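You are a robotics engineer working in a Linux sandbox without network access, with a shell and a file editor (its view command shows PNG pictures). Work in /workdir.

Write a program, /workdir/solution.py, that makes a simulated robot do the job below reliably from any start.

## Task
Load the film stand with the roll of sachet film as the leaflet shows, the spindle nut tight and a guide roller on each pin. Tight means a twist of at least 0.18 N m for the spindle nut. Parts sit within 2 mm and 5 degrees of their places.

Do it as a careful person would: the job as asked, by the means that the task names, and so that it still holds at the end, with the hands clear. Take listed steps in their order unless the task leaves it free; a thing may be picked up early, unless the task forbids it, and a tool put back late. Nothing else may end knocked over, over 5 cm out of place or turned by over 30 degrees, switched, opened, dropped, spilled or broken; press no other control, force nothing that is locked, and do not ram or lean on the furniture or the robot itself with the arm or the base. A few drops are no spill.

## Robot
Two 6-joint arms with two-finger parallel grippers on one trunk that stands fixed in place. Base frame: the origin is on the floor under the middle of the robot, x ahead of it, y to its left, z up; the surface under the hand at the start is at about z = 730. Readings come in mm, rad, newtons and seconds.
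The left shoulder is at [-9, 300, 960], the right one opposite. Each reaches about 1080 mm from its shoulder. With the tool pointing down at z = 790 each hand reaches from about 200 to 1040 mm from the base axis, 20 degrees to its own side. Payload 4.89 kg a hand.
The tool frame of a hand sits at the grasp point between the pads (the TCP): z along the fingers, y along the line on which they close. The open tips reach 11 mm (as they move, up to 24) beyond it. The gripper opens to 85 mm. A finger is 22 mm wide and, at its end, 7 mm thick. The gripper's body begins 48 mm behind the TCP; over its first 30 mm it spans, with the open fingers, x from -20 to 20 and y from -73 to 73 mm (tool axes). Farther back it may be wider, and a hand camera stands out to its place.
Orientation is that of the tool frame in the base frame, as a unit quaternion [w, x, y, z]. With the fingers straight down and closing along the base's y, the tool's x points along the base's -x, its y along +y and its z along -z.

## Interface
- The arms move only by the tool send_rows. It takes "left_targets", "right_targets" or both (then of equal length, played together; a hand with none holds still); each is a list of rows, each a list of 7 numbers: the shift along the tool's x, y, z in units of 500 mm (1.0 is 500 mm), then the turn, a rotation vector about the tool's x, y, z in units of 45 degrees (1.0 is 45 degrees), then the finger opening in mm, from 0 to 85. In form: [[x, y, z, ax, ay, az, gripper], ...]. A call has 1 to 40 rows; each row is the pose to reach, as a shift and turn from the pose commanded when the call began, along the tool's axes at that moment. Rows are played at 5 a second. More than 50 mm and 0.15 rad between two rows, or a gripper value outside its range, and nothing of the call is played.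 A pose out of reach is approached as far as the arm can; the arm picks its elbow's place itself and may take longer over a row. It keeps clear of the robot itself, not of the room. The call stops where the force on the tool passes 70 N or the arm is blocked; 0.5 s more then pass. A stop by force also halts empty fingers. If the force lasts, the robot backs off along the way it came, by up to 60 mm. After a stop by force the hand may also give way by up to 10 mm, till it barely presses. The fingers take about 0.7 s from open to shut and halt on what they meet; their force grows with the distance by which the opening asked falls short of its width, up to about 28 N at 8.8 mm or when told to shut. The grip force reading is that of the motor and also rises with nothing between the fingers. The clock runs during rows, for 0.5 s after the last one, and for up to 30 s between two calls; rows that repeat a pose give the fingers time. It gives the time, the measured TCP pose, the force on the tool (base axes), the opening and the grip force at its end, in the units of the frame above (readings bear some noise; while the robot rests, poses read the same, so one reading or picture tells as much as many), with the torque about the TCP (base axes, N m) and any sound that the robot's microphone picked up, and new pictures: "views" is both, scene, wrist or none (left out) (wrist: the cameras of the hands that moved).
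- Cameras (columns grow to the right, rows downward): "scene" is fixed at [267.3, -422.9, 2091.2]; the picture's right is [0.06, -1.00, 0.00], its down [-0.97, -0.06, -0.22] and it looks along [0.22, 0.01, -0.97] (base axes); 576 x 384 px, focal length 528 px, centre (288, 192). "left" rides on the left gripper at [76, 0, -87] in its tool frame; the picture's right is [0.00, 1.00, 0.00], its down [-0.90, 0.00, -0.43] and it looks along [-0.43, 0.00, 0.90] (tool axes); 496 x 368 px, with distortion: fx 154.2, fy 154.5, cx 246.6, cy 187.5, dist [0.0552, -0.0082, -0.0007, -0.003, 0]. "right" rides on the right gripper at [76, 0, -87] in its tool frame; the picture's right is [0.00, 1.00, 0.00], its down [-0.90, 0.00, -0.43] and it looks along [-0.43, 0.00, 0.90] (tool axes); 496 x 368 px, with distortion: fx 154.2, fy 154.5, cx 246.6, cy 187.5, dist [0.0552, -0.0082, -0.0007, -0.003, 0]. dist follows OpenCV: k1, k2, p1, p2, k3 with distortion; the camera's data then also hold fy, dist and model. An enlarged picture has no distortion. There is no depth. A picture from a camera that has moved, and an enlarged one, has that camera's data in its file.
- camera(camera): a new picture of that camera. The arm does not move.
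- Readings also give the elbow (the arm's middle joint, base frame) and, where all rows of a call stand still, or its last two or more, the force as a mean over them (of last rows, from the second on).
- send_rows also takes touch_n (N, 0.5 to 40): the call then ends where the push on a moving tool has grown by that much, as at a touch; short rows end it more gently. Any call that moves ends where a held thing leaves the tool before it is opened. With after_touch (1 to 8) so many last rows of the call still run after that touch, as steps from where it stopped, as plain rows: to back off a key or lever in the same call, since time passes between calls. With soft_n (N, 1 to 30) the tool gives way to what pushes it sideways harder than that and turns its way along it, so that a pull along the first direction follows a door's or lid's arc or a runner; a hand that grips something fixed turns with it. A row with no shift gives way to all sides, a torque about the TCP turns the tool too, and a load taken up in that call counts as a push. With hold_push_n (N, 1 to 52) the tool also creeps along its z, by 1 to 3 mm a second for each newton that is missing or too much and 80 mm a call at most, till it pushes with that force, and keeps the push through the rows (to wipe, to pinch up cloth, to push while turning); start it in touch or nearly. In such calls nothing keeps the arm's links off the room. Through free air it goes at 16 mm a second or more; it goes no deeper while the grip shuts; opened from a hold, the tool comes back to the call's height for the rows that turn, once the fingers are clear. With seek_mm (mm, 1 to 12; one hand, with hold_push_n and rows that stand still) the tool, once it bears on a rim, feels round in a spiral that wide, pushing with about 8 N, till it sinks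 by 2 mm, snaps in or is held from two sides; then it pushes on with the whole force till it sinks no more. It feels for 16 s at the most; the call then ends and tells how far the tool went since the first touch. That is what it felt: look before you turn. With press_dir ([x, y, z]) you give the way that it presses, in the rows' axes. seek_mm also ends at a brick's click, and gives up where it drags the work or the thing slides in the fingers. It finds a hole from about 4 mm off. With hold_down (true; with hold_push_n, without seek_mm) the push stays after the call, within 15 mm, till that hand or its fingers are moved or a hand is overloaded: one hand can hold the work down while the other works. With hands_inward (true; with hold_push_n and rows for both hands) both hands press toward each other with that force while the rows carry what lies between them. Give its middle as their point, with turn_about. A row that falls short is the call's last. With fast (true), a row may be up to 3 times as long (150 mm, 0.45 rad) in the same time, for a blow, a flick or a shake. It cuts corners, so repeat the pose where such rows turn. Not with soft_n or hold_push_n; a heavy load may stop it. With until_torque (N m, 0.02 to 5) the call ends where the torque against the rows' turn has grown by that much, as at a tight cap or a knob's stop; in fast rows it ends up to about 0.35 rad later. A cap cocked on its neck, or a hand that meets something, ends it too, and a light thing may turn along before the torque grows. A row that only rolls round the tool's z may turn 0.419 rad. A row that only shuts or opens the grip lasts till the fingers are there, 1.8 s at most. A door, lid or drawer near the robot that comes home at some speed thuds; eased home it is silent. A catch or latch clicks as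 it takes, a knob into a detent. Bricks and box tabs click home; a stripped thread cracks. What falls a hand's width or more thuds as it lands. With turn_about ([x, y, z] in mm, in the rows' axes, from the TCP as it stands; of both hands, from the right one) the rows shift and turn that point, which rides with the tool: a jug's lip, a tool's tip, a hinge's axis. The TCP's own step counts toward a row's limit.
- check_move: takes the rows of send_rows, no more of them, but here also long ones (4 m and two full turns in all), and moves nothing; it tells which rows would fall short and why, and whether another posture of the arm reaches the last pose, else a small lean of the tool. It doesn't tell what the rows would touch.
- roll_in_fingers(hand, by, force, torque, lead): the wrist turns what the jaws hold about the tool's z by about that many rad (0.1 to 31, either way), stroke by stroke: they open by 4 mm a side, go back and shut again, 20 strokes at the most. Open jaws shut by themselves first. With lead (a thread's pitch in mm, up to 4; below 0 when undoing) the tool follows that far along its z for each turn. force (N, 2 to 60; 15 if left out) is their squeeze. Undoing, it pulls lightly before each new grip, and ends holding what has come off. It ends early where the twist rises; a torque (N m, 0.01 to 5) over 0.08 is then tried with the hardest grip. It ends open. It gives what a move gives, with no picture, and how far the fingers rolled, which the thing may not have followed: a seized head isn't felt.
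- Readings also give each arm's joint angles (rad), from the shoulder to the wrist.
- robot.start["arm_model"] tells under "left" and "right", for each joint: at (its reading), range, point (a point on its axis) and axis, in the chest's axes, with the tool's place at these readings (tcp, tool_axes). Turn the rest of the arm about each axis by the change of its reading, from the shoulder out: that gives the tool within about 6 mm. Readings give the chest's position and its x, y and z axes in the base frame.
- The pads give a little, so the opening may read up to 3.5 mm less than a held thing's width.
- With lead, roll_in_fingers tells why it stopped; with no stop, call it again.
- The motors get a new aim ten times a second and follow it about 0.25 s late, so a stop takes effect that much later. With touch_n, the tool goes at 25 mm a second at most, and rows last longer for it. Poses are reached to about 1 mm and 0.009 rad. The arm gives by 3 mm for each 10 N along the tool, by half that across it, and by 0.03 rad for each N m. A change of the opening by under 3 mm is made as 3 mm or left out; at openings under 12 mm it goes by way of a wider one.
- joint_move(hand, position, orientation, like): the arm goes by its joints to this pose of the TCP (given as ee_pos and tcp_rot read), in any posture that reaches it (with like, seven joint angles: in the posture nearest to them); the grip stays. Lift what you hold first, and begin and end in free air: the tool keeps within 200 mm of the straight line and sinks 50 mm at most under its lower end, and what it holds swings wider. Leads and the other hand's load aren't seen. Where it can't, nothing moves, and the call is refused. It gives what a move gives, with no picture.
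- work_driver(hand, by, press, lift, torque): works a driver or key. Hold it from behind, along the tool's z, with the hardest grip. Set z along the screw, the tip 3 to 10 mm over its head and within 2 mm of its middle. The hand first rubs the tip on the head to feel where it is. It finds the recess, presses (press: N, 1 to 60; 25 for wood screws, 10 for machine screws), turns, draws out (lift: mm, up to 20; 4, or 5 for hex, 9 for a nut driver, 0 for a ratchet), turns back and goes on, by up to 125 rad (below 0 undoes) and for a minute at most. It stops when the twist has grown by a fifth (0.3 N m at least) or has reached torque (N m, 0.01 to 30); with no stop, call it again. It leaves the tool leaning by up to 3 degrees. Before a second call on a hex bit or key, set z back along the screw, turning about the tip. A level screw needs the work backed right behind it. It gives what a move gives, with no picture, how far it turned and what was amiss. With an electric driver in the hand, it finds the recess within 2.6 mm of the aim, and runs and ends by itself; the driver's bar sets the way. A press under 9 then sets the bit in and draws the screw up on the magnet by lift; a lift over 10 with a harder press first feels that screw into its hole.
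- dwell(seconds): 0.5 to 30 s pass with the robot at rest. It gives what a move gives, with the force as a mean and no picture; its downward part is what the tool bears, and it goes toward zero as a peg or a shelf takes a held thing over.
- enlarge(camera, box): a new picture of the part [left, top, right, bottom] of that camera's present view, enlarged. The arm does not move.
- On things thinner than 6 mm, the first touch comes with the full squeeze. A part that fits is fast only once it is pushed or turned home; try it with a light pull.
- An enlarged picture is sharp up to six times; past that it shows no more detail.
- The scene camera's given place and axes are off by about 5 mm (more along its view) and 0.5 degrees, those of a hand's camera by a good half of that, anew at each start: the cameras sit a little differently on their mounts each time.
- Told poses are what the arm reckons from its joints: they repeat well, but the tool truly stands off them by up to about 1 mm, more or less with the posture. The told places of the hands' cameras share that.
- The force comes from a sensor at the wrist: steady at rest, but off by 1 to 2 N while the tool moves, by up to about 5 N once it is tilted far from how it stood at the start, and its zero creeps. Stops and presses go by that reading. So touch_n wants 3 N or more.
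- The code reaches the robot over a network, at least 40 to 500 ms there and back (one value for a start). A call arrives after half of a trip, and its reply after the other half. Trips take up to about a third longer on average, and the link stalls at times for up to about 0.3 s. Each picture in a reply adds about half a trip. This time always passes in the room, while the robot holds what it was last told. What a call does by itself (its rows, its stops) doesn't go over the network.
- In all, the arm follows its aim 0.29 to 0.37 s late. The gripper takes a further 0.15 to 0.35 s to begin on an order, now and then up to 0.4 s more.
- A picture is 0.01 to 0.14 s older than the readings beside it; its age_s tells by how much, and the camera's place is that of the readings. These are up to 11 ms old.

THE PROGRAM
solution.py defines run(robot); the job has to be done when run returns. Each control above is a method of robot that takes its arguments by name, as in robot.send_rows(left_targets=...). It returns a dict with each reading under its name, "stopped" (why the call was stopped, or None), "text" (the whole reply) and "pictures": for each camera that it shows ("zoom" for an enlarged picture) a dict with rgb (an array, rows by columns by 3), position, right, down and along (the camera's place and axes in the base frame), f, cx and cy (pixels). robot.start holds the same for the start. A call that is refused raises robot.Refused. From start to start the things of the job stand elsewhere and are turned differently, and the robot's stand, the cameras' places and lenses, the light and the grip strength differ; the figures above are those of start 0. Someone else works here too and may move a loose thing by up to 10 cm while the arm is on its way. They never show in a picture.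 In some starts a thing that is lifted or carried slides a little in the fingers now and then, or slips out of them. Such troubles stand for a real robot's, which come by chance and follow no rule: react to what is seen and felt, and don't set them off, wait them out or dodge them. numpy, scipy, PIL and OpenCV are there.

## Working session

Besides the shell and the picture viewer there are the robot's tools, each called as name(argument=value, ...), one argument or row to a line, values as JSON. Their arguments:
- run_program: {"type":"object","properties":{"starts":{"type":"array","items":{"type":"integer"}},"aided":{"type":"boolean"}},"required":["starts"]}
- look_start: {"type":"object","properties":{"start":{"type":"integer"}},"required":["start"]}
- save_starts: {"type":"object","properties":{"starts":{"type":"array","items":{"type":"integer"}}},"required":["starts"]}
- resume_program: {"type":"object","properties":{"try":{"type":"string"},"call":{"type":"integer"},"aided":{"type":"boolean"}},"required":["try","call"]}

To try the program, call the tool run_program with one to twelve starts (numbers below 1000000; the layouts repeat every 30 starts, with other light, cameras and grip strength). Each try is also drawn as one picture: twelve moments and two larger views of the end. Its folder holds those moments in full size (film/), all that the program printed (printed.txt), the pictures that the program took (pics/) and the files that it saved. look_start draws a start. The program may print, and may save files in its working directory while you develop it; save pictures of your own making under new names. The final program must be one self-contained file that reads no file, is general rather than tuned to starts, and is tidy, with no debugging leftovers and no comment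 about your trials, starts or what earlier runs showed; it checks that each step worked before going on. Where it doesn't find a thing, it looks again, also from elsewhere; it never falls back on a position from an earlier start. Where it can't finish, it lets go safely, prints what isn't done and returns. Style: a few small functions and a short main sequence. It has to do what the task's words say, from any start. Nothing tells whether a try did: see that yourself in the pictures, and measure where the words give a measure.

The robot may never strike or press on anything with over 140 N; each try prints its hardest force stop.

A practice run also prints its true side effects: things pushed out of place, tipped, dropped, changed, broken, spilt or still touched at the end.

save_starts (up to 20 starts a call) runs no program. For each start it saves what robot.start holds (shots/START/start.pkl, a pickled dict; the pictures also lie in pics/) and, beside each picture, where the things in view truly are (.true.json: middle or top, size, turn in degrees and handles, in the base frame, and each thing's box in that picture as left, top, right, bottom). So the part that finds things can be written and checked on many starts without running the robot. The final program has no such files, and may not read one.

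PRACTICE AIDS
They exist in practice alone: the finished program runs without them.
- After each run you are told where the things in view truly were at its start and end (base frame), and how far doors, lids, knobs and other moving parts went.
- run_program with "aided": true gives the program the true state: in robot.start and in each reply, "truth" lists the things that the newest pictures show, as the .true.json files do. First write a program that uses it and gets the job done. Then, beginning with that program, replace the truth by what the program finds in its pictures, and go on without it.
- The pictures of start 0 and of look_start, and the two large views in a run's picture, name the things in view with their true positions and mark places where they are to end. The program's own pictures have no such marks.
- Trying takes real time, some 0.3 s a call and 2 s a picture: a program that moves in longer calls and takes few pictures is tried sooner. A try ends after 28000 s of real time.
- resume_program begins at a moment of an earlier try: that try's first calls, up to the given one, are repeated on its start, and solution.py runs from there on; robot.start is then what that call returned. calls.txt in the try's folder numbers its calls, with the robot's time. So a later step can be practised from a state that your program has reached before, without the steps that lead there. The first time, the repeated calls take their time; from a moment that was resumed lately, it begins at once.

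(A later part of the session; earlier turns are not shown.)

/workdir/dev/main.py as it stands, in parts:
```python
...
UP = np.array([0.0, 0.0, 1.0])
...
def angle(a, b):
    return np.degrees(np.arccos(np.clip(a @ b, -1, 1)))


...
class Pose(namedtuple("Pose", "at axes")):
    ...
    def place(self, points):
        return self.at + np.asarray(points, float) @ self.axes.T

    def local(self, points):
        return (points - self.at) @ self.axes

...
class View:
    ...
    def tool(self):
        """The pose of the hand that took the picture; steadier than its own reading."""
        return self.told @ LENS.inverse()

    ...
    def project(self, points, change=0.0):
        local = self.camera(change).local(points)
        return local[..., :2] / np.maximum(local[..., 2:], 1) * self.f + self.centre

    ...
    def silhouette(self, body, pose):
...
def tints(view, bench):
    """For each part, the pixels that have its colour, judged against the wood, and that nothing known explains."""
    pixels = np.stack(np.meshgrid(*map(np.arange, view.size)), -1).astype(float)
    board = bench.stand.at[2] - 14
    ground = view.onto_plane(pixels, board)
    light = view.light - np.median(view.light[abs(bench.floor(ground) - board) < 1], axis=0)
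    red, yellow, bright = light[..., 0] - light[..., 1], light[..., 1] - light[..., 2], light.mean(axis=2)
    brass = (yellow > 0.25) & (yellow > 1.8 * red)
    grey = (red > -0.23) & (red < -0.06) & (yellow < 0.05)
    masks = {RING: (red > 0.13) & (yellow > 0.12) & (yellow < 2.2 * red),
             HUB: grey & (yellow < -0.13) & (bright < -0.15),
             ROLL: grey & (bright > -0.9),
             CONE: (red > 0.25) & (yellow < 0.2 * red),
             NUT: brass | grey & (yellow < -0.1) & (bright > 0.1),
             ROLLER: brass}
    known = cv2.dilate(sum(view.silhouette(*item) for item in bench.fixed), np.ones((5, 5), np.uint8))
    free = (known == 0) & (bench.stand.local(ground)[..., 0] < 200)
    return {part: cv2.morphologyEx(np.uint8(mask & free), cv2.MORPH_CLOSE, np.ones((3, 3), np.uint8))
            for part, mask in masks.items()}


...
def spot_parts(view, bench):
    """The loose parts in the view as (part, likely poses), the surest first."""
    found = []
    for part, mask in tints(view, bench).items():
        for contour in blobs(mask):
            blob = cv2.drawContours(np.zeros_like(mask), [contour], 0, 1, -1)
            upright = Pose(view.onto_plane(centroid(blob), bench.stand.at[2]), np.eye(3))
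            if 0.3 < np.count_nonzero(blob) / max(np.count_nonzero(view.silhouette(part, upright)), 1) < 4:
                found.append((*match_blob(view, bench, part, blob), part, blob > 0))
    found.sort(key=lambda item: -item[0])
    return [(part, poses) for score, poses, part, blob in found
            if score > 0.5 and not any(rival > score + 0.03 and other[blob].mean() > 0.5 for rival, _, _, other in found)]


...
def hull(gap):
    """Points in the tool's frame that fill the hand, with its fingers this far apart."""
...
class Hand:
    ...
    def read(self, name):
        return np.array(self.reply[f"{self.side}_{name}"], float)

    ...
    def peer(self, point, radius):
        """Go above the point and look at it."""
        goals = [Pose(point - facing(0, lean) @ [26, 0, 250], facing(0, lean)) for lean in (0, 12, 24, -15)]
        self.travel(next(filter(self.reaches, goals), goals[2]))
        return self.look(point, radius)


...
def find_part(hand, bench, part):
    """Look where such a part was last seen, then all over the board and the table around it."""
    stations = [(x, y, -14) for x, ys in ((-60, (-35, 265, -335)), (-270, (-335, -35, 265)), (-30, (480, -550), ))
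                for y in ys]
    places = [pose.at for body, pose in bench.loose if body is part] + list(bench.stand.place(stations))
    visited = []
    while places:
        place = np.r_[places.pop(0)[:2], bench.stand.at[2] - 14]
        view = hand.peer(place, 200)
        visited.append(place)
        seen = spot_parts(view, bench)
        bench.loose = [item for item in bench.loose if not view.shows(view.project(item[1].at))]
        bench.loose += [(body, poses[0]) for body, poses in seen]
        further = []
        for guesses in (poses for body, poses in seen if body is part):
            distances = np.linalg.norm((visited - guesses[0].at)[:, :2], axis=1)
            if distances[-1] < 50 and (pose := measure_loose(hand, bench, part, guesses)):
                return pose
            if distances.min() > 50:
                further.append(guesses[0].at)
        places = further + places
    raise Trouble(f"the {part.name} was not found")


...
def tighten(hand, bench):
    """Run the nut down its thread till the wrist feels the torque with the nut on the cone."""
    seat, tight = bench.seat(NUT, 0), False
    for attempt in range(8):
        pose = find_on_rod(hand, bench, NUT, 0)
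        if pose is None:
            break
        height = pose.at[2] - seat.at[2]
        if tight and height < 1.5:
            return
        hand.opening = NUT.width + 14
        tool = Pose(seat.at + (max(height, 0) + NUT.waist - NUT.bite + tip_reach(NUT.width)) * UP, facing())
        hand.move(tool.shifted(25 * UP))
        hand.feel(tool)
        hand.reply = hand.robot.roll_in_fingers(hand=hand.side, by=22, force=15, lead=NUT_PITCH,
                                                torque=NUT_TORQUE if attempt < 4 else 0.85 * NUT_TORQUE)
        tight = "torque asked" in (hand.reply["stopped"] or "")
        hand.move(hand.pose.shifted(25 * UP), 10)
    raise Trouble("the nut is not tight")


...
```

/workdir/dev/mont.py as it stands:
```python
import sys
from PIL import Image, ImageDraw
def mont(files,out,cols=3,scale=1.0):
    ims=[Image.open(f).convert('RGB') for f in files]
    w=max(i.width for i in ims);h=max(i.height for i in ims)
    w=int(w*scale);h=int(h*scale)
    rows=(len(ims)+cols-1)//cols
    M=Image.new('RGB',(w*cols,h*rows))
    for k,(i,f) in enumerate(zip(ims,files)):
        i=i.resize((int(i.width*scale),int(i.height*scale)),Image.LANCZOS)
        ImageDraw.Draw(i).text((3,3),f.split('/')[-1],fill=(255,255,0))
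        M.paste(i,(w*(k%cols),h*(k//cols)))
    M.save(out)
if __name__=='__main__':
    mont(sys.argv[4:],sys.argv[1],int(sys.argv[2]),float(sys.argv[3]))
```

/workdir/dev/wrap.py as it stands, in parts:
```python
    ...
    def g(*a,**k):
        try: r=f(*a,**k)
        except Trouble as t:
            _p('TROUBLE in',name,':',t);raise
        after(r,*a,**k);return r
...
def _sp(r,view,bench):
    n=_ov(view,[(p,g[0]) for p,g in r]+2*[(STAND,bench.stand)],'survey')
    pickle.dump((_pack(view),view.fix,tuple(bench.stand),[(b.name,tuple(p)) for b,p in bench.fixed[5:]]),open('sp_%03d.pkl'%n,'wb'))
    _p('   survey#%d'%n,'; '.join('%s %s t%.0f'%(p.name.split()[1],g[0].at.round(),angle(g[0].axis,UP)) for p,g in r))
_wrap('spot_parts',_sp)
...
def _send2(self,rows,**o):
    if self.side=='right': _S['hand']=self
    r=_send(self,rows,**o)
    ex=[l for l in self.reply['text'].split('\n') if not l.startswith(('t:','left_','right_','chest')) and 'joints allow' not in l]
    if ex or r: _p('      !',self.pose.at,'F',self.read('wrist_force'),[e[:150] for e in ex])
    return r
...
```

```bash
cd /workdir; cut -c1-210 runs/016_start0/log.txt
```

```text
[   27]       ! [ 636.2 -376.2  880.6] F [-0.2 -0.4  1.4] ["stopped in row 8 (right hand): the force on the tool changed by as much as was asked; the commanded pose now lies on the row's line, as far along as t
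[   31] stand [ 635.4 -376.2  754.3] yaw 0.00 fix [-0.6 -4.1 -3.3]
[   35]    survey#1 roller [ 558. -225.  771.] t0; nut [ 733. -505.  748.] t0; hub [ 689. -133.  751.] t0; cone [ 666. -687.  762.] t90; hub [ 783. -237.  770.] t90; roll [ 565. -650.  771.] t0; ring [ 495. -18
[   39]    survey#2 nut [ 733. -505.  748.] t0; roller [ 560. -226.  771.] t0; ring [ 496. -168.  744.] t0; hub [ 691. -134.  751.] t0; nut [ 741. -275.  754.] t90; hub [704.  -7. 770.] t90; hub [ 686. -338.  7
[   39]    fit#3 brake ring [ 495.6 -168.   747.9] tilt 5.2 agr 0.93 d [-0.9 -0.2  3.6]
[   39] grasp brake ring [ 495.6 -168.   744.3] tilt 0.0 tool z [0.0, 0.0, -1.0] y [0.0, 1.0, 0.0] open 52.0 room 34.5 head 1.5
[   45]    fit#4 brake ring [ 496.  -167.6  744.8] tilt 0.5 agr 0.90 d [0.4 0.4 0.5]
[   53] picked gap 35.6 force 27.8
[   53]    mount plan (0, np.float64(69.0))
[   59]    fit#5 brake ring [ 634.6 -375.5  885. ] tilt 0.9 agr 0.80 d [-0.2  0.1 -0.1]
[   59]    held [ 0.2  0.1 21.1] axis [0.014, 0.003, -1.0] change [0.2 0.1 0.1]
[   61]    fit#6 brake ring [ 636.3 -376.3  864.8] tilt 0.1 agr 0.78 d [ 0.  0. -0.]
[   61]    held [ 0.2  0.1 21.1] axis [0.013, 0.002, -1.0] change [-0.  0.  0.]
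[   61]    mount plan (0, np.float64(69.0))
[   76]    fit#7 brake ring [ 635.4 -376.2  758.6] tilt 0.8 agr 0.76 d [0.  0.  0.3]
[   76] on rod brake ring [0.  0.  0.3] tilt 0.8
[   82]    survey#8 hub [ 689. -135.  751.] t0; roller [ 745. -280.  771.] t0; hub [ 670. -328.  784.] t90
[   86]    survey#9 roller [ 745. -280.  771.] t0; roller [ 559. -226.  771.] t0; hub [ 689. -135.  751.] t0; hub [ 817. -219.  760.] t90
[   86]    fit#10 flanged hub [ 689.2 -135.3  751.4] tilt 0.2 agr 0.91 d [-0.3 -0.2  0.6]
[   86] grasp flanged hub [ 689.2 -135.3  750.8] tilt 0.0 tool z [-0.0, -0.0, -1.0] y [-0.0, 1.0, -0.0] open 40.6 room 52.2 head 5.5
[   92]    fit#11 flanged hub [ 689.2 -135.3  751.1] tilt 0.2 agr 0.74 d [-0.   0.   0.3]
[  100] picked gap 24.4 force 27.8
[  100]    mount plan (0, np.float64(73.0))
[  106]    fit#12 flanged hub [ 634.2 -376.1  893.2] tilt 1.2 agr 0.60 d [-0.8  0.1  1.1]
[  106]    held [ 0.8  0.1 18.5] axis [0.019, 0.002, -1.0] change [ 0.8  0.1 -1.1]
[  108]    fit#13 flanged hub [ 635.5 -375.9  870.8] tilt 1.1 agr 0.65 d [ 0.1  0.  -0.3]
[  108]    held [ 0.7  0.1 18.8] axis [0.001, 0.004, -1.0] change [-0.1  0.   0.3]
[  108]    mount plan (0, np.float64(73.0))
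[  123]    fit#14 flanged hub [ 635.5 -376.1  773.3] tilt 0.2 agr 0.65 d [0.1 0.1 0.5]
[  123] on rod flanged hub [0.1 0.1 0.5] tilt 0.2
[  128]    survey#15 cone [ 663. -700.  751.] t0; roll [ 567. -658.  771.] t0; nut [ 732. -505.  748.] t0; nut [ 821. -596.  744.] t90; hub [ 758. -572.  770.] t90
[  128]    fit#16 film roll [ 565.8 -657.9  772.1] tilt 0.1 agr 0.92 d [-1.4 -0.2  0.8]
[  128] grasp film roll [ 565.8 -657.9  771.3] tilt 0.0 tool z [0.0, 0.0, -1.0] y [0.0, 1.0, 0.0] open 70.0 room 66.6 head 34.0
[  133]    fit#17 film roll [ 565.4 -658.   772.2] tilt 0.1 agr 0.86 d [-0.4 -0.1  0.9]
[  141] picked gap 54.0 force 28.2
[  141]    mount plan (0, np.float64(91.0))
[  147]    fit#18 film roll [ 635.4 -376.   913.6] tilt 0.4 agr 0.79 d [0.3 0.2 0.8]
[  147]    held [-0.3  0.2 23.2] axis [0.006, 0.0, -1.0] change [-0.3  0.2 -0.8]
[  149]    fit#19 film roll [ 635.4 -376.2  891.1] tilt 0.4 agr 0.80 d [-0. -0.  0.]
[  149]    held [-0.2  0.1 23.1] axis [0.006, 0.0, -1.0] change [ 0. -0. -0.]
[  149]    mount plan (0, np.float64(91.0))
[  158]       ! [ 635.7 -376.8  821.2] F [-0.6 -0.6 -1.4] ["stopped in row 22 (right hand): the force on the tool changed by as much as was asked; the commanded pose now lies on the row's line, as far along as 
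[  165]    fit#20 film roll [ 636.1 -376.4  797.8] tilt 0.1 agr 0.87 d [ 0.7 -0.1  0.5]
[  165] on rod film roll [ 0.7 -0.1  0.5] tilt 0.1
[  171]    survey#21 cone [ 662. -701.  751.] t0; nut [ 732. -505.  748.] t0
[  171]    fit#22 clamping cone [ 661.5 -700.4  751.3] tilt 0.8 agr 0.95 d [-0.7  0.4  0.5]
[  171] grasp clamping cone [ 661.5 -700.4  750.8] tilt 0.0 tool z [-0.0, -0.0, -1.0] y [-0.0, 1.0, -0.0] open 60.0 room 131.7 head 12.0
[  176]    fit#23 clamping cone [ 661.6 -700.4  751.3] tilt 0.2 agr 0.89 d [0.1 0.  0.5]
[  183] picked gap 44.0 force 27.7
[  183]    mount plan (0, np.float64(36.0))
[  190]    fit#24 clamping cone [ 635.3 -376.2  891.9] tilt 0.8 agr 0.76 d [-0.1  0.1  0.3]
[  190]    held [ 0.1  0.1 23.8] axis [0.005, 0.01, -1.0] change [ 0.1  0.1 -0.3]
[  192]    fit#25 clamping cone [ 635.4 -376.   871. ] tilt 0.2 agr 0.84 d [-0. -0.  0.]
[  192]    held [ 0.1  0.1 23.8] axis [0.006, 0.011, -1.0] change [ 0. -0. -0.]
[  192]    mount plan (0, np.float64(36.0))
[  204]    fit#26 clamping cone [ 635.8 -376.3  827.8] tilt 0.2 agr 0.80 d [ 0.4 -0.1  0. ]
[  204] on rod clamping cone [ 0.4 -0.1  0. ] tilt 0.2
[  210]    survey#27 nut [ 733. -506.  748.] t0; roller [ 744. -278.  771.] t0
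[  210]    fit#28 spindle nut [ 733.7 -505.4  748.2] tilt 10.4 agr 0.99 d [ 0.9  0.2 -0.1]
[  210] grasp spindle nut [ 733.7 -505.4  748.2] tilt 10.4 tool z [0.18, -0.01, -0.98] y [0.0, 1.0, -0.01] open 44.0 room 32.0 head 2.3
[  214]    fit#29 spindle nut [ 731.9 -505.3  749.3] tilt 0.1 agr 0.85 d [-1.8  0.1  1.1]
[  214] grasp spindle nut [ 731.9 -505.3  748.3] tilt 0.0 tool z [-0.0, 0.0, -1.0] y [0.0, 1.0, 0.0] open 44.0 room 45.1 head 4.5
[  220]    fit#30 spindle nut [ 731.7 -505.4  749.4] tilt 0.1 agr 0.90 d [-0.2 -0.1  1.1]
[  228] picked gap 27.6 force 27.9
[  228]    mount plan (0, np.float64(17.0))
[  233]    fit#31 spindle nut [ 635.8 -376.2  891.1] tilt 0.2 agr 0.88 d [0.  0.1 1.3]
[  233]    held [-0.   0.1 19.6] axis [-0.002, -0.002, -1.0] change [-0.   0.1 -1.3]
[  235]    fit#32 spindle nut [ 634.7 -376.3  868.4] tilt 0.4 agr 0.85 d [-0.   0.   0.1]
[  235]    held [ 0.   0.2 19.5] axis [-0.004, -0.003, -1.0] change [ 0.   0.  -0.1]
[  235]    mount plan (0, np.float64(17.0))
[  237]       ! [ 635.6 -376.3  882.9] F [-1.6  0.1 -0.6] ["stopped in row 5 (right hand): the force on the tool changed by as much as was asked; the commanded pose now lies on the row's line, as far along as t
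[  239]    fit#33 spindle nut [ 635.6 -376.2  874.3] tilt 0.1 agr 0.82 d [ 0.1 -0.  -0.1]
[  239]    held [-0.1  0.1 19.7] axis [-0.005, -0.004, -1.0] change [-0.1 -0.   0.1]
[  240]    fit#34 spindle nut [ 635.2 -375.8  868.5] tilt 0.1 agr 0.80 d [-0.  0.  0.]
[  240]    held [-0.1  0.2 19.6] axis [-0.006, -0.004, -1.0] change [ 0.  0. -0.]
[  240]    mount plan (0, np.float64(17.0))
[  244]       ! [ 634.7 -376.6  874.1] F [-0.6  2.7 -1.1] ["stopped in row 8 (right hand): the force on the tool changed by as much as was asked; the commanded pose now lies on the row's line, as far along as t
[  251]    fit#35 spindle nut [ 634.9 -375.9  854.5] tilt 0.8 agr 0.76 d [-0.4  0.3  8.2]
[  251] on rod spindle nut [-0.4  0.3  8.2] tilt 0.8
[  255]    fit#36 spindle nut [ 634.7 -376.2  854.7] tilt 0.5 agr 0.77 d [-0.7  0.   8.4]
[  255] on rod spindle nut [-0.7  0.   8.4] tilt 0.5
[  260] rolled 18.5 7 None [635.2, -376.4, 873.1] []
[  335]    fit#37 spindle nut [ 634.7 -376.2  851.1] tilt 0.5 agr 0.78 d [-0.7  0.1  4.8]
[  335] on rod spindle nut [-0.7  0.1  4.8] tilt 0.5
[  339] rolled 18.5 7 None [635.2, -376.4, 868.6] []
[  414]    fit#38 spindle nut [ 634.9 -376.1  847.3] tilt 0.9 agr 0.78 d [-0.5  0.1  1. ]
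[  414] on rod spindle nut [-0.5  0.1  1. ] tilt 0.9
[  418] rolled 0.908 2 the twist at the wrist rose to the torque asked for [635.4, -376.3, 868.0] []
[  441]    fit#39 spindle nut [ 634.8 -376.   847.6] tilt 0.7 agr 0.77 d [-0.6  0.3  1.3]
[  441] on rod spindle nut [-0.6  0.3  1.3] tilt 0.7
[  446]    survey#40 roller [ 560. -226.  771.] t0; roller [ 742. -276.  771.] t0; hub [ 746. -127.  772.] t65; hub [ 747. -315.  770.] t90
[  446]    fit#41 guide roller [ 558.9 -225.9  771.8] tilt 0.1 agr 0.91 d [-0.8 -0.2  0.5]
[  446] grasp guide roller [ 558.9 -225.9  771.3] tilt 0.0 tool z [0.0, 0.0, -1.0] y [0.0, 1.0, 0.0] open 36.0 room 72.1 head 36.0
[  452]    fit#42 guide roller [ 559.  -225.7  771.7] tilt 0.2 agr 0.89 d [0.  0.2 0.4]
[  459] picked gap 19.6 force 27.8
[  459]    mount plan (30, np.float64(55.0))
[  465]    fit#43 guide roller [ 608.9 -451.2  861.5] tilt 0.2 agr 0.83 d [-0.3  0.  -3.2]
[  465]    held [ 0.2  0.2 33. ] axis [-0.002, -0.001, -1.0] change [0.2 0.2 3.2]
[  467]    fit#44 guide roller [ 609.4 -451.3  843.3] tilt 0.2 agr 0.86 d [-0.1 -0.1  0.1]
[  467]    held [ 0.3  0.2 32.9] axis [-0.003, -0.001, -1.0] change [ 0.1 -0.  -0.1]
[  467]    mount plan (30, np.float64(55.0))
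[  473]       ! [ 609.8 -451.4  818.3] F [-0.8 -0.2  0.5] ["stopped in row 13 (right hand): the force on the tool changed by as much as was asked; the commanded pose now lies on the row's line, as far along as 
[  481]    fit#45 guide roller [ 609.5 -451.   786. ] tilt 0.2 agr 0.93 d [0.1 0.3 0.7]
[  481] on rod guide roller [0.1 0.3 0.7] tilt 0.2
[  486]    survey#46 roller [ 745. -279.  771.] t0; roll [ 643. -328.  795.] t42
[  486]    fit#47 guide roller [ 743.8 -279.3  772. ] tilt 0.2 agr 0.88 d [-1.1  0.1  0.7]
[  486] grasp guide roller [ 743.8 -279.3  771.3] tilt 0.0 tool z [-0.0, -0.0, -1.0] y [-0.0, 1.0, -0.0] open 36.0 room 49.7 head 36.0
[  490]    fit#48 guide roller [ 743.3 -279.2  772.3] tilt 0.2 agr 0.93 d [-0.6  0.   1. ]
[  498] picked gap 20.0 force 27.8
[  498]    mount plan (0, np.float64(55.0))
[  504]    fit#49 guide roller [ 658.3 -482.7  864.1] tilt 0.3 agr 0.81 d [ 0.3  0.1 -0. ]
[  504]    held [-0.3  0.1 29.8] axis [0.0, -0.004, -1.0] change [-0.3  0.1  0. ]
[  506]    fit#50 guide roller [ 657.3 -483.8  843.2] tilt 0.2 agr 0.81 d [ 0.1 -0.  -0.2]
[  506]    held [-0.4  0.1 30. ] axis [-0.002, -0.003, -1.0] change [-0.1 -0.   0.2]
[  506]    mount plan (0, np.float64(55.0))
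[  512]       ! [ 656.8 -482.9  815.1] F [-0.8  0.1  0.8] ["stopped in row 13 (right hand): the force on the tool changed by as much as was asked; the commanded pose now lies on the row's line, as far along as 
[  520]    fit#51 guide roller [ 656.7 -483.1  786.2] tilt 0.2 agr 0.95 d [-0.7  0.2  0.9]
[  520] on rod guide roller [-0.7  0.2  0.9] tilt 0.2
[  524] END cpu 19
```

View /workdir/runs/016_start0/film.png

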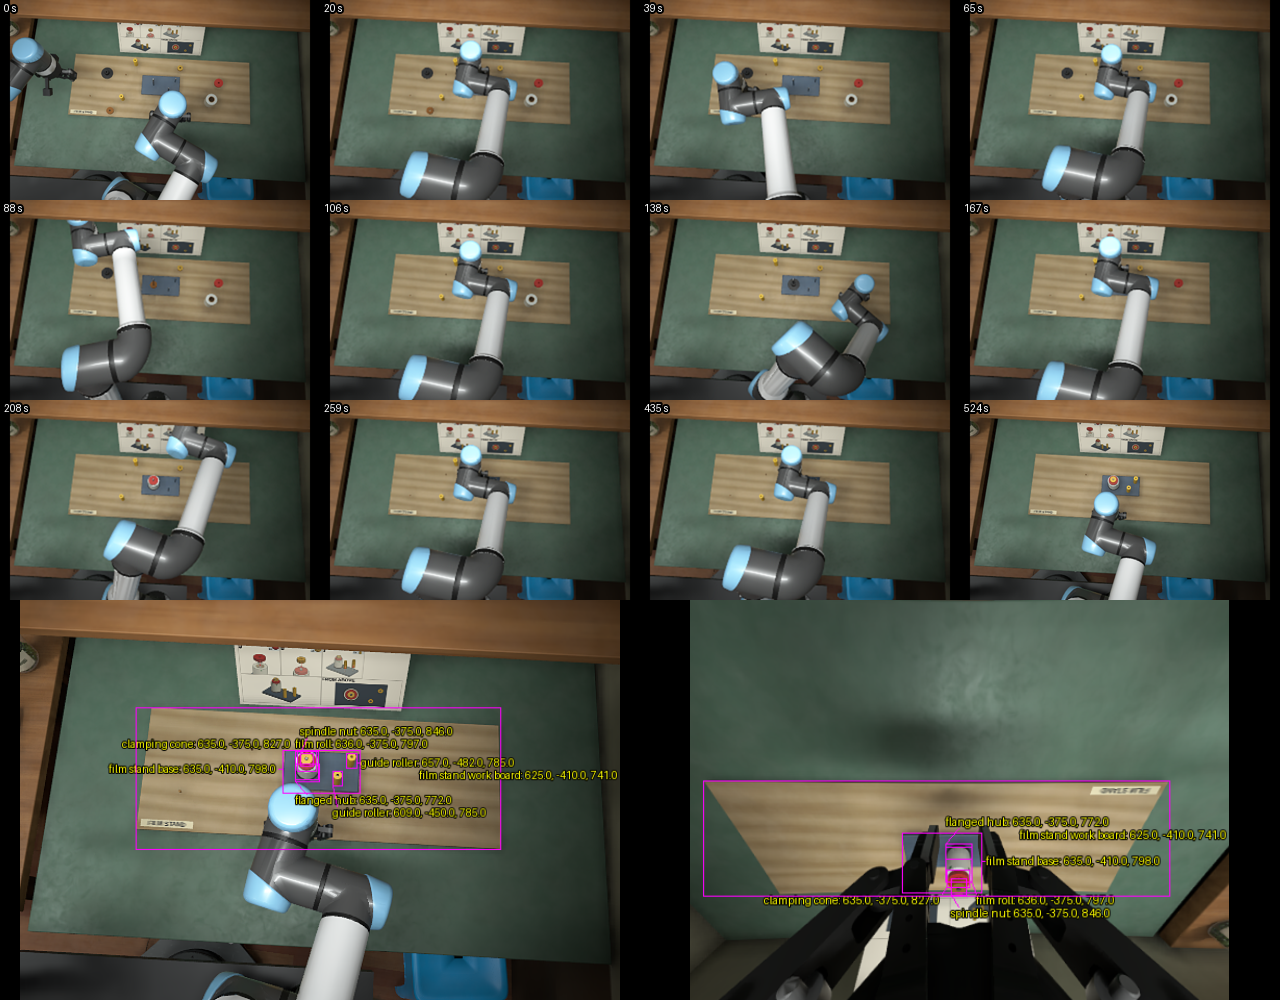

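```bash
cd /workdir; r=runs/016_start0; python3 dev/mont.py dev/m.png 3 1 $r/ov_00{1,2}_* $r/ov_046* $r/ov_029* $r/ov_031* $r/ov_039* $r/ov_024* $r/ov_012* $r/ov_043*
```

```text
(no output)
```

View /workdir/dev/m.png

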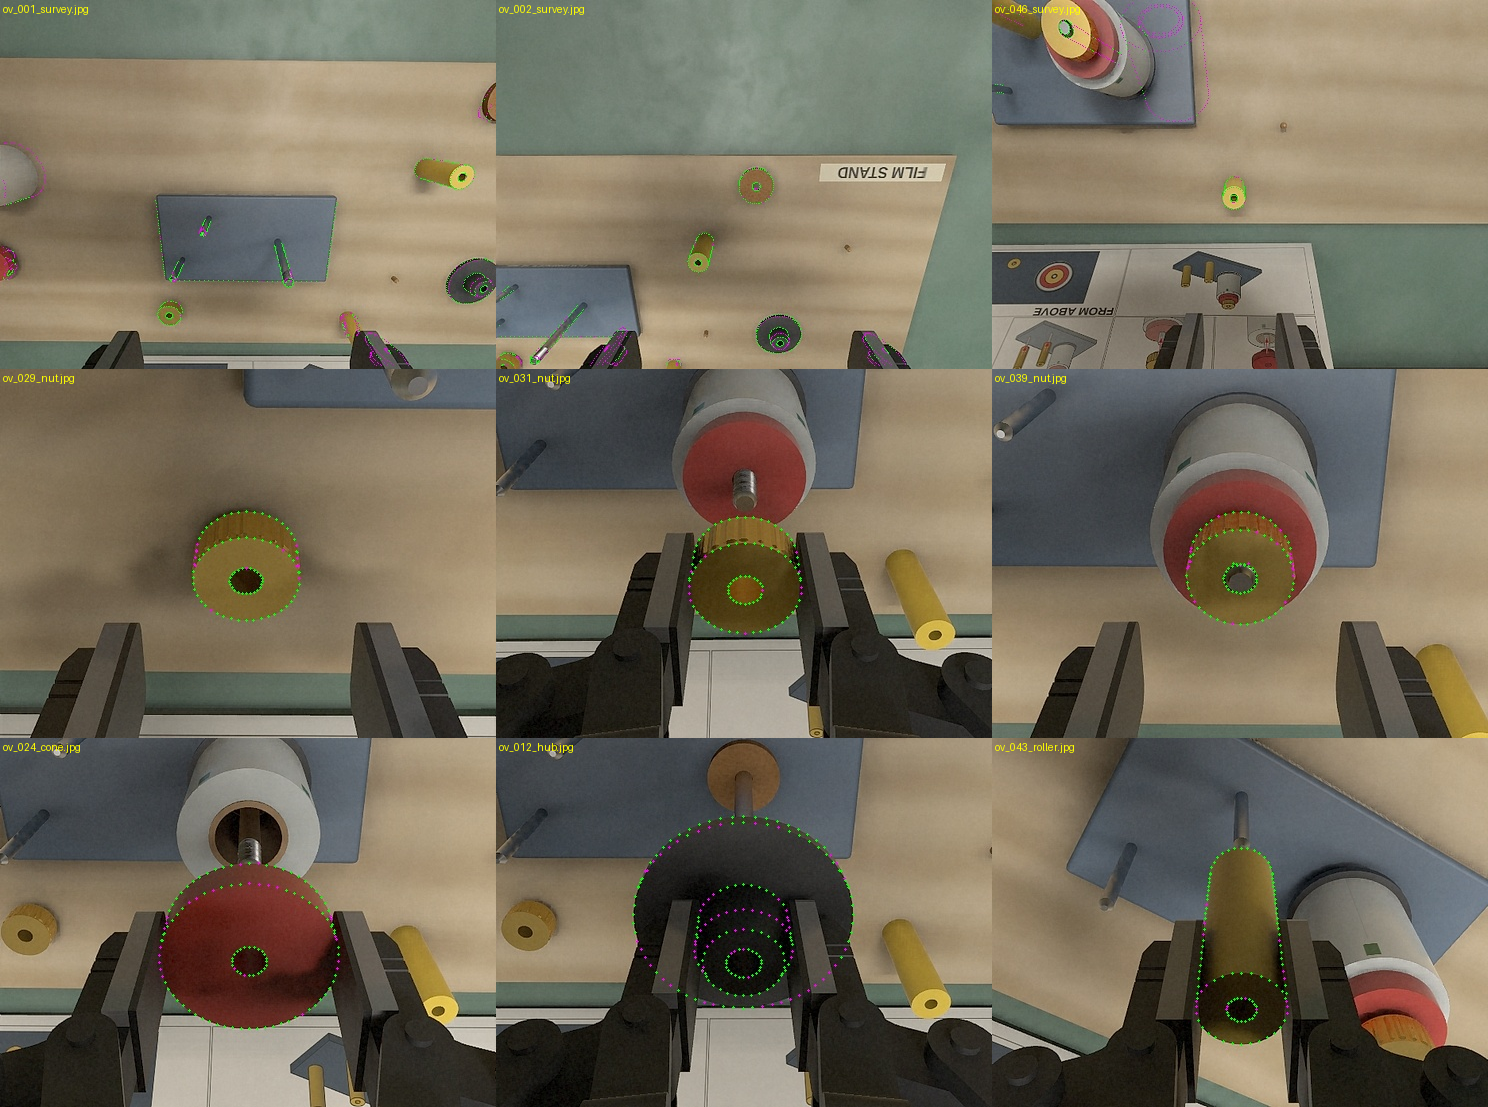

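```bash
cd /workdir; ls runs/016_start0 | grep -v -E '^(ov_|bf_|sp_)'; python3 - <<'E'
s=open('dev/main.py').read()
def rep(a,b):
    global s
    assert s.count(a)==1,(s.count(a),a)
    s=s.replace(a,b)
rep('''    grey = (red > -0.23) & (red < -0.06) & (yellow < 0.05)
''','''    grey = (red > -0.22) & (red < -0.06) & (yellow < 0.05) & (red + yellow > -0.48)
''')
rep('''    known = cv2.dilate(sum(view.silhouette(*item) for item in bench.fixed), np.ones((5, 5), np.uint8))
    free = (known == 0) & (bench.stand.local(ground)[..., 0] < 200)
''','''    known = sum(view.silhouette(*item) for item in bench.fixed)
    for side in (-1, 1):
        finger = hull(85)[(hull(85)[:, 2] > -45) & (side * hull(85)[:, 1] > 0)]
        cv2.fillConvexPoly(known, cv2.convexHull(view.project(view.tool.place(finger)).astype(np.int32)), 1)
    free = (cv2.dilate(known, np.ones((5, 5), np.uint8)) == 0) & (bench.stand.local(ground)[..., 0] < 200)
''')
rep('''    """The loose parts in the view as (part, likely poses), the surest first."""''','''    """The loose parts in the view as (score, part, likely poses), the surest first."""''')
rep('''    return [(part, poses) for score, poses, part, blob in found''','''    return [(score, part, poses) for score, poses, part, blob in found''')
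rep('''        bench.loose += [(body, poses[0]) for body, poses in seen]''','''        bench.loose += [(body, poses[0]) for score, body, poses in seen if score > 0.7]''')
rep('''(poses for body, poses in seen if body is part)''','''(poses for _, body, poses in seen if body is part)''')
rep('''        """Go above the point and look at it."""
''','''        """Go above the point and look at it, with the fingers wide open."""
        self.opening = 85.0
''')
rep('if tight and height < 1.5','if tight and height < 2.5')
open('dev/main.py','w').write(s)
s=open('dev/wrap.py').read()
rep("[(p,g[0]) for p,g in r]","[(p,g[0]) for _,p,g in r]")
rep("""'%s %s t%.0f'%(p.name.split()[1],g[0].at.round(),angle(g[0].axis,UP)) for p,g in r""","""'%s %.2f %s t%.0f'%(p.name.split()[1],sc,g[0].at.round().astype(int),angle(g[0].axis,UP)) for sc,p,g in r""")
rep("[e[:150] for e in ex]","[e[:40]+'..' if 'as much as was asked' in e else e[:200] for e in ex]")
open('dev/wrap.py','w').write(s)
E
cat dev/main.py dev/wrap.py > solution.py
```

```text
calls.txt
film
film.png
log.txt
pics
printed.txt
solution.py
```

run_program(
  starts=[63,68,71,74,82,85],
)

```text
start 63: the program ran to its end; ended at 596 s after 289 calls; force stops 0; side effects: none; picture: runs/017_start63/film.png
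truly, at the start (base frame, mm): cork brake ring middle [604.0, -546.0, 744.0], turned 56.0 degrees; flanged hub middle [658.0, -33.0, 750.0], turned -147.0 degrees; film roll middle [485.0, -629.0, 771.0], turned -137.0 degrees; clamping cone middle [543.0, -455.0, 750.0], turned -76.0 degrees; guide roller middle [761.0, -325.0, 771.0], turned 128.0 degrees; guide roller middle [417.0, -244.0, 740.0], turned 91.0 degrees; spindle nut middle [480.0, -443.0, 748.0], turned -71.0 degrees; film stand base middle [635.0, -410.0, 798.0], turned -90.0 degrees; film stand work board middle [625.0, -410.0, 741.0], turned -90.0 degrees
truly, at the end (base frame, mm): cork brake ring middle [635.0, -375.0, 758.0], turned 11.0 degrees; flanged hub middle [636.0, -375.0, 772.0], turned -146.0 degrees; film roll middle [636.0, -375.0, 797.0], turned -137.0 degrees; clamping cone middle [635.0, -375.0, 827.0], turned -78.0 degrees; guide roller middle [609.0, -450.0, 785.0], turned 158.0 degrees; guide roller middle [657.0, -482.0, 785.0], turned 95.0 degrees; spindle nut middle [635.0, -375.0, 846.0], turned -87.0 degrees; film stand base middle [635.0, -410.0, 798.0], turned -90.0 degrees; film stand work board middle [625.0, -410.0, 741.0], turned -90.0 degrees; kitchen scale tare button middle [564.0, 395.0, 779.0], slid to -0.0 (shut 0.0, open 2.0); kitchen scale middle [650.0, 450.0, 769.0], turned -90.0 degrees
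truly, parts that move: kitchen scale tare button slides from 0 (shut) to 2 (open) mm: -0 at the start, -0 to -0 on the way, -0 at the end
The film stand is loaded.

start 68: the program ran to its end; ended at 521 s after 319 calls; force stops 0; side effects: none; picture: runs/017_start68/film.png
truly, at the start (base frame, mm): cork brake ring middle [457.0, -396.0, 741.0], turned -154.0 degrees; flanged hub middle [600.0, -150.0, 750.0], turned 150.0 degrees; film roll middle [535.0, -362.0, 771.0], turned -66.0 degrees; clamping cone middle [583.0, -759.0, 750.0], turned 60.0 degrees; guide roller middle [742.0, -161.0, 771.0], turned 6.0 degrees; guide roller middle [569.0, -17.0, 771.0], turned 41.0 degrees; spindle nut middle [493.0, -606.0, 748.0], turned 41.0 degrees; film stand base middle [635.0, -410.0, 798.0], turned -90.0 degrees; film stand work board middle [625.0, -410.0, 741.0], turned -90.0 degrees
truly, at the end (base frame, mm): cork brake ring middle [635.0, -375.0, 758.0], turned -166.0 degrees; flanged hub middle [635.0, -375.0, 772.0], turned 146.0 degrees; film roll middle [635.0, -376.0, 797.0], turned -66.0 degrees; clamping cone middle [635.0, -375.0, 827.0], turned 58.0 degrees; guide roller middle [609.0, -450.0, 785.0], turned 37.0 degrees; guide roller middle [657.0, -482.0, 785.0], turned 41.0 degrees; spindle nut middle [635.0, -375.0, 846.0], turned 25.0 degrees; film stand base middle [635.0, -410.0, 798.0], turned -90.0 degrees; film stand work board middle [625.0, -410.0, 741.0], turned -90.0 degrees; kitchen scale tare button middle [564.0, 395.0, 779.0], slid to -0.0 (shut 0.0, open 2.0); kitchen scale middle [650.0, 450.0, 769.0], turned -90.0 degrees
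truly, parts that move: kitchen scale tare button slides from 0 (shut) to 2 (open) mm: -0 at the start, -0 to -0 on the way, -0 at the end
The film stand is loaded.

start 71: the program ran to its end; ended at 525 s after 289 calls; force stops 0; side effects: none; picture: runs/017_start71/film.png
truly, at the start (base frame, mm): cork brake ring middle [790.0, -189.0, 744.0], turned 1.0 degrees; flanged hub middle [919.0, -182.0, 750.0], turned 91.0 degrees; film roll middle [733.0, -398.0, 771.0], turned 63.0 degrees; clamping cone middle [934.0, -740.0, 750.0], turned 33.0 degrees; guide roller middle [873.0, -83.0, 771.0], turned 101.0 degrees; guide roller middle [808.0, -246.0, 771.0], turned 126.0 degrees; spindle nut middle [764.0, -470.0, 748.0], turned 42.0 degrees; kitchen scale tare button middle [814.0, 345.0, 779.0], slid to -0.0 (shut 0.0, open 2.0)
truly, at the end (base frame, mm): cork brake ring middle [885.0, -425.0, 758.0], turned 36.0 degrees; flanged hub middle [885.0, -425.0, 772.0], turned 90.0 degrees; film roll middle [886.0, -425.0, 797.0], turned 64.0 degrees; clamping cone middle [885.0, -425.0, 827.0], turned 34.0 degrees; guide roller middle [859.0, -501.0, 785.0], turned 131.0 degrees; guide roller middle [907.0, -532.0, 785.0], turned 126.0 degrees; spindle nut middle [885.0, -425.0, 846.0], turned 22.0 degrees; film stand base middle [885.0, -460.0, 798.0], turned -90.0 degrees; film stand work board middle [875.0, -460.0, 741.0], turned -90.0 degrees
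truly, parts that move: kitchen scale tare button slides from 0 (shut) to 2 (open) mm: -0 at the start, -0 to -0 on the way, -0 at the end
The film stand is loaded.

start 74: the program ran to its end; ended at 235 s after 204 calls; force stops 0; side effects: none; picture: runs/017_start74/film.png
truly, at the start (base frame, mm): cork brake ring middle [583.0, -70.0, 744.0], turned 5.0 degrees; flanged hub middle [632.0, 15.0, 750.0], turned -101.0 degrees; film roll middle [590.0, -668.0, 771.0], turned 1.0 degrees; clamping cone middle [452.0, -327.0, 740.0], turned 127.0 degrees; guide roller middle [746.0, -236.0, 771.0], turned -118.0 degrees; guide roller middle [471.0, -43.0, 771.0], turned -17.0 degrees; spindle nut middle [710.0, -539.0, 748.0], turned -104.0 degrees; film stand base middle [635.0, -360.0, 798.0], turned -90.0 degrees; film stand work board middle [625.0, -360.0, 741.0], turned -90.0 degrees
truly, at the end (base frame, mm): cork brake ring middle [635.0, -325.0, 758.0], turned 10.0 degrees; flanged hub middle [635.0, -325.0, 772.0], turned -101.0 degrees; film roll middle [636.0, -325.0, 797.0], turned 1.0 degrees; clamping cone middle [635.0, -326.0, 830.0], turned 142.0 degrees; guide roller middle [746.0, -236.0, 771.0], turned -118.0 degrees; guide roller middle [471.0, -43.0, 771.0], turned -17.0 degrees; spindle nut middle [710.0, -539.0, 748.0], turned -104.0 degrees; film stand base middle [635.0, -360.0, 798.0], turned -90.0 degrees; film stand work board middle [625.0, -360.0, 741.0], turned -90.0 degrees; film stand leaflet middle [904.0, -452.0, 863.0], turned -90.0 degrees; kitchen scale tare button middle [564.0, 445.0, 779.0], slid to -0.0 (shut 0.0, open 2.0); kitchen scale middle [650.0, 500.0, 769.0], turned -90.0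 degrees
truly, parts that move: kitchen scale tare button slides from 0 (shut) to 2 (open) mm: -0 at the start, -0 to -0 on the way, -0 at the end
Not done: clamping cone, spindle nut, guide roller, guide roller (the clamping cone is no longer where it was seen).

start 82: the program ran to its end; ended at 507 s after 283 calls; force stops 0; side effects: none; picture: runs/017_start82/film.png
truly, at the start (base frame, mm): cork brake ring middle [553.0, -413.0, 744.0], turned 2.0 degrees; flanged hub middle [745.0, -253.0, 750.0], turned 122.0 degrees; film roll middle [537.0, -591.0, 771.0], turned -168.0 degrees; clamping cone middle [752.0, -555.0, 750.0], turned 16.0 degrees; guide roller middle [693.0, -16.0, 771.0], turned -21.0 degrees; guide roller middle [557.0, -223.0, 771.0], turned -83.0 degrees; spindle nut middle [456.0, -464.0, 742.0], turned -65.0 degrees; film stand base middle [635.0, -360.0, 798.0], turned -90.0 degrees; film stand work board middle [625.0, -360.0, 741.0], turned -90.0 degrees
truly, at the end (base frame, mm): cork brake ring middle [635.0, -325.0, 758.0], turned 18.0 degrees; flanged hub middle [636.0, -325.0, 772.0], turned 123.0 degrees; film roll middle [636.0, -325.0, 797.0], turned -169.0 degrees; clamping cone middle [636.0, -325.0, 827.0], turned 13.0 degrees; guide roller middle [609.0, -400.0, 785.0], turned 8.0 degrees; guide roller middle [657.0, -432.0, 785.0], turned -83.0 degrees; spindle nut middle [635.0, -325.0, 846.0], turned -70.0 degrees; film stand base middle [635.0, -360.0, 798.0], turned -90.0 degrees; film stand work board middle [625.0, -360.0, 741.0], turned -90.0 degrees; kitchen scale tare button middle [564.0, 445.0, 779.0], slid to -0.0 (shut 0.0, open 2.0); kitchen scale middle [650.0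, 500.0, 769.0], turned -90.0 degrees
truly, parts that move: kitchen scale tare button slides from 0 (shut) to 2 (open) mm: -0 at the start, -0 to -0 on the way, -0 at the end
The film stand is loaded.

start 85: the program ran to its end; ended at 508 s after 275 calls; force stops 0; side effects: none; picture: runs/017_start85/film.png
truly, at the start (base frame, mm): cork brake ring middle [594.0, -670.0, 744.0], turned 99.0 degrees; flanged hub middle [783.0, -350.0, 750.0], turned -163.0 degrees; film roll middle [500.0, -653.0, 768.0], turned -167.0 degrees; clamping cone middle [653.0, -850.0, 750.0], turned -55.0 degrees; guide roller middle [766.0, -214.0, 771.0], turned 23.0 degrees; guide roller middle [607.0, -213.0, 771.0], turned -172.0 degrees; spindle nut middle [811.0, -608.0, 748.0], turned 81.0 degrees; kitchen scale tare button middle [614.0, 295.0, 779.0], slid to -0.0 (shut 0.0, open 2.0); kitchen scale middle [700.0, 350.0, 769.0], turned -90.0 degrees
truly, at the end (base frame, mm): flanged hub middle [685.0, -475.0, 772.0], turned -170.0 degrees; film roll middle [686.0, -475.0, 797.0], turned -167.0 degrees; clamping cone middle [685.0, -475.0, 827.0], turned -57.0 degrees; guide roller middle [659.0, -550.0, 785.0], turned 54.0 degrees; guide roller middle [707.0, -582.0, 785.0], turned -170.0 degrees; spindle nut middle [685.0, -475.0, 846.0], turned 67.0 degrees; film stand base middle [685.0, -510.0, 798.0], turned -90.0 degrees; film stand work board middle [675.0, -510.0, 741.0], turned -90.0 degrees; kitchen scale tare button middle [614.0, 295.0, 779.0], slid to -0.0 (shut 0.0, open 2.0); kitchen scale middle [700.0, 350.0, 769.0], turned -90.0 degrees
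truly, parts that move: kitchen scale tare button slides from 0 (shut) to 2 (open) mm: -0 at the start, -0 to -0 on the way, -0 at the end
The film stand is loaded.
```

```bash
cd /workdir; awk '/on rod film roll/{f=1} f' runs/017_start74/log.txt | cut -c1-190 | head -60; for s in 63 68 71 82 85; do echo == $s; grep -E "TROUBLE|rolled|sound|heard|None" runs/017_start$s/log.txt | cut -c1-170; done
```

```text
[  155] on rod film roll [ 0.6 -0.   0.7] tilt 0.1
[  159]    survey#22 nut 0.98 [ 711 -540  748] t0; roller 0.75 [ 752 -235  762] t65; cone 0.51 [ 449 -318  756] t90
[  163]    survey#23 cone 1.01 [ 453 -326  745] t0
[  163]    fit#24 clamping cone [ 454.2 -326.7  739.4] tilt 4.2 agr 0.89 d [ 0.9 -0.3 -5.9]
[  163] grasp clamping cone [ 454.2 -326.7  739.4] tilt 4.2 tool z [0.07, -0.02, -1.0] y [0.26, 0.97, -0.0] open 60.0 room 107.7 head 1.2
[  166]    fit#25 clamping cone [ 452.7 -326.7  740.9] tilt 0.2 agr 0.95 d [-1.5 -0.   1.5]
[  174] picked gap 43.5 force 28.9
[  174]    mount plan (0, np.float64(36.0))
[  179]    fit#26 clamping cone [ 635.  -324.8  891.6] tilt 0.4 agr 0.77 d [-0.2 -0.1  0.1]
[  179]    held [ 0.2 -0.1 24. ] axis [0.002, 0.009, -1.0] change [ 0.2 -0.1 -0.1]
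[  181]    fit#27 clamping cone [ 634.9 -324.6  870.8] tilt 0.3 agr 0.79 d [-0.1  0.   0.1]
[  181]    held [ 0.3 -0.1 23.9] axis [0.001, 0.007, -1.0] change [ 0.1  0.  -0.1]
[  181]    mount plan (0, np.float64(36.0))
[  192]    fit#28 clamping cone [ 635.6 -325.2  829.9] tilt 0.4 agr 0.73 d [ 0.2 -0.2  2.6]
[  192] on rod clamping cone [ 0.2 -0.2  2.6] tilt 0.4
[  192] grasp clamping cone [ 635.6 -325.2  829.9] tilt 0.4 tool z [0.01, -0.0, -1.0] y [0.0, 1.0, -0.0] open 60.0 room 8.1 head 77.4
[  196]    fit#29 clamping cone [ 635.9 -325.2  830. ] tilt 0.4 agr 0.74 d [ 0.3 -0.   0. ]
[  196] TROUBLE in pick : the clamping cone is no longer where it was seen
[  200]    fit#30 clamping cone [ 635.9 -325.4  830. ] tilt 0.3 agr 0.81 d [ 0.4 -0.4  2.7]
[  200] on rod clamping cone [ 0.4 -0.4  2.7] tilt 0.3
[  200] grasp clamping cone [ 635.9 -325.4  830. ] tilt 0.3 tool z [0.01, -0.0, -1.0] y [0.0, 1.0, -0.0] open 60.0 room 8.2 head 77.6
[  205]    fit#31 clamping cone [ 635.9 -325.2  829.9] tilt 0.4 agr 0.77 d [-0.   0.1 -0.1]
[  205] TROUBLE in pick : the clamping cone is no longer where it was seen
[  209]    fit#32 clamping cone [ 635.8 -325.1  830.1] tilt 0.3 agr 0.79 d [ 0.3 -0.2  2.8]
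[  209] on rod clamping cone [ 0.3 -0.2  2.8] tilt 0.3
[  209] grasp clamping cone [ 635.8 -325.1  830.1] tilt 0.3 tool z [0.01, -0.0, -1.0] y [0.0, 1.0, -0.0] open 60.0 room 8.4 head 77.7
[  213]    fit#33 clamping cone [ 635.5 -325.2  830.2] tilt 0.3 agr 0.77 d [-0.3 -0.1  0. ]
[  213] TROUBLE in pick : the clamping cone is no longer where it was seen
[  217]    fit#34 clamping cone [ 635.7 -325.3  830.1] tilt 0.3 agr 0.80 d [ 0.3 -0.4  2.8]
[  217] on rod clamping cone [ 0.3 -0.4  2.8] tilt 0.3
[  217] grasp clamping cone [ 635.7 -325.3  830.1] tilt 0.3 tool z [0.0, -0.0, -1.0] y [0.0, 1.0, -0.0] open 60.0 room 8.2 head 77.6
[  221]    fit#35 clamping cone [ 635.7 -325.2  830. ] tilt 0.3 agr 0.75 d [-0.   0.1 -0. ]
[  221] TROUBLE in pick : the clamping cone is no longer where it was seen
[  225]    fit#36 clamping cone [ 635.8 -325.2  829.9] tilt 0.4 agr 0.77 d [ 0.3 -0.3  2.6]
[  225] on rod clamping cone [ 0.3 -0.3  2.6] tilt 0.4
[  225] grasp clamping cone [ 635.8 -325.2  829.9] tilt 0.4 tool z [0.01, -0.0, -1.0] y [0.0, 1.0, -0.0] open 60.0 room 8.1 head 77.5
[  229]    fit#37 clamping cone [ 635.7 -325.1  829.9] tilt 0.3 agr 0.78 d [-0.1  0.1  0. ]
[  229] TROUBLE in pick : the clamping cone is no longer where it was seen
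[  233]    fit#38 clamping cone [ 635.8 -325.   830. ] tilt 0.3 agr 0.81 d [ 0.4 -0.1  2.7]
[  233] on rod clamping cone [ 0.4 -0.1  2.7] tilt 0.3
[  233] TROUBLE in load : the clamping cone is no longer where it was seen
[  235] END cpu 13
== 63
[  310] rolled 18.5 7 None [634.4, -374.4, 871.7] []
[  392] rolled 18.5 7 None [635.0, -374.9, 867.3] []
[  472] rolled 0.925 2 the twist at the wrist rose to the torque asked for [635.0, -374.6, 866.7] []
== 68
[   39]    fit#4 brake ring None 
[   39] TROUBLE in pick : the brake ring is no longer where it was seen
[   44]    fit#5 brake ring None 
[   44]    fit#6 brake ring None 
[   44]    fit#7 brake ring None 
[   44]    fit#8 brake ring None 
[   44]    fit#9 brake ring None 
[   44]    fit#10 brake ring None 
[   44] on rod brake ring None
[  263] rolled 18.5 7 None [634.4, -374.8, 871.7] []
[  341] rolled 18.5 7 None [634.3, -374.6, 867.5] []
[  419] rolled 0.908 2 the twist at the wrist rose to the torque asked for [634.7, -374.5, 867.3] []
== 71
[  254] rolled 18.5 7 None [884.8, -425.6, 870.3] []
[  334] rolled 18.5 7 None [884.7, -425.1, 867.2] []
[  415] rolled 0.663 2 the twist at the wrist rose to the torque asked for [884.4, -425.4, 867.2] []
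== 82
[  244] rolled 18.5 7 None [634.3, -324.4, 873.5] []
[  324] rolled 18.326 7 None [634.6, -324.7, 868.8] []
[  402] rolled 1.065 3 the twist at the wrist rose to the torque asked for [634.6, -324.7, 868.1] []
== 85
[  237] rolled 18.675 7 None [685.3, -475.1, 870.6] []
[  318] rolled 18.675 7 None [685.1, -475.0, 866.9] []
[  399] rolled 0.698 2 the twist at the wrist rose to the torque asked for [684.5, -474.8, 868.1] []
```

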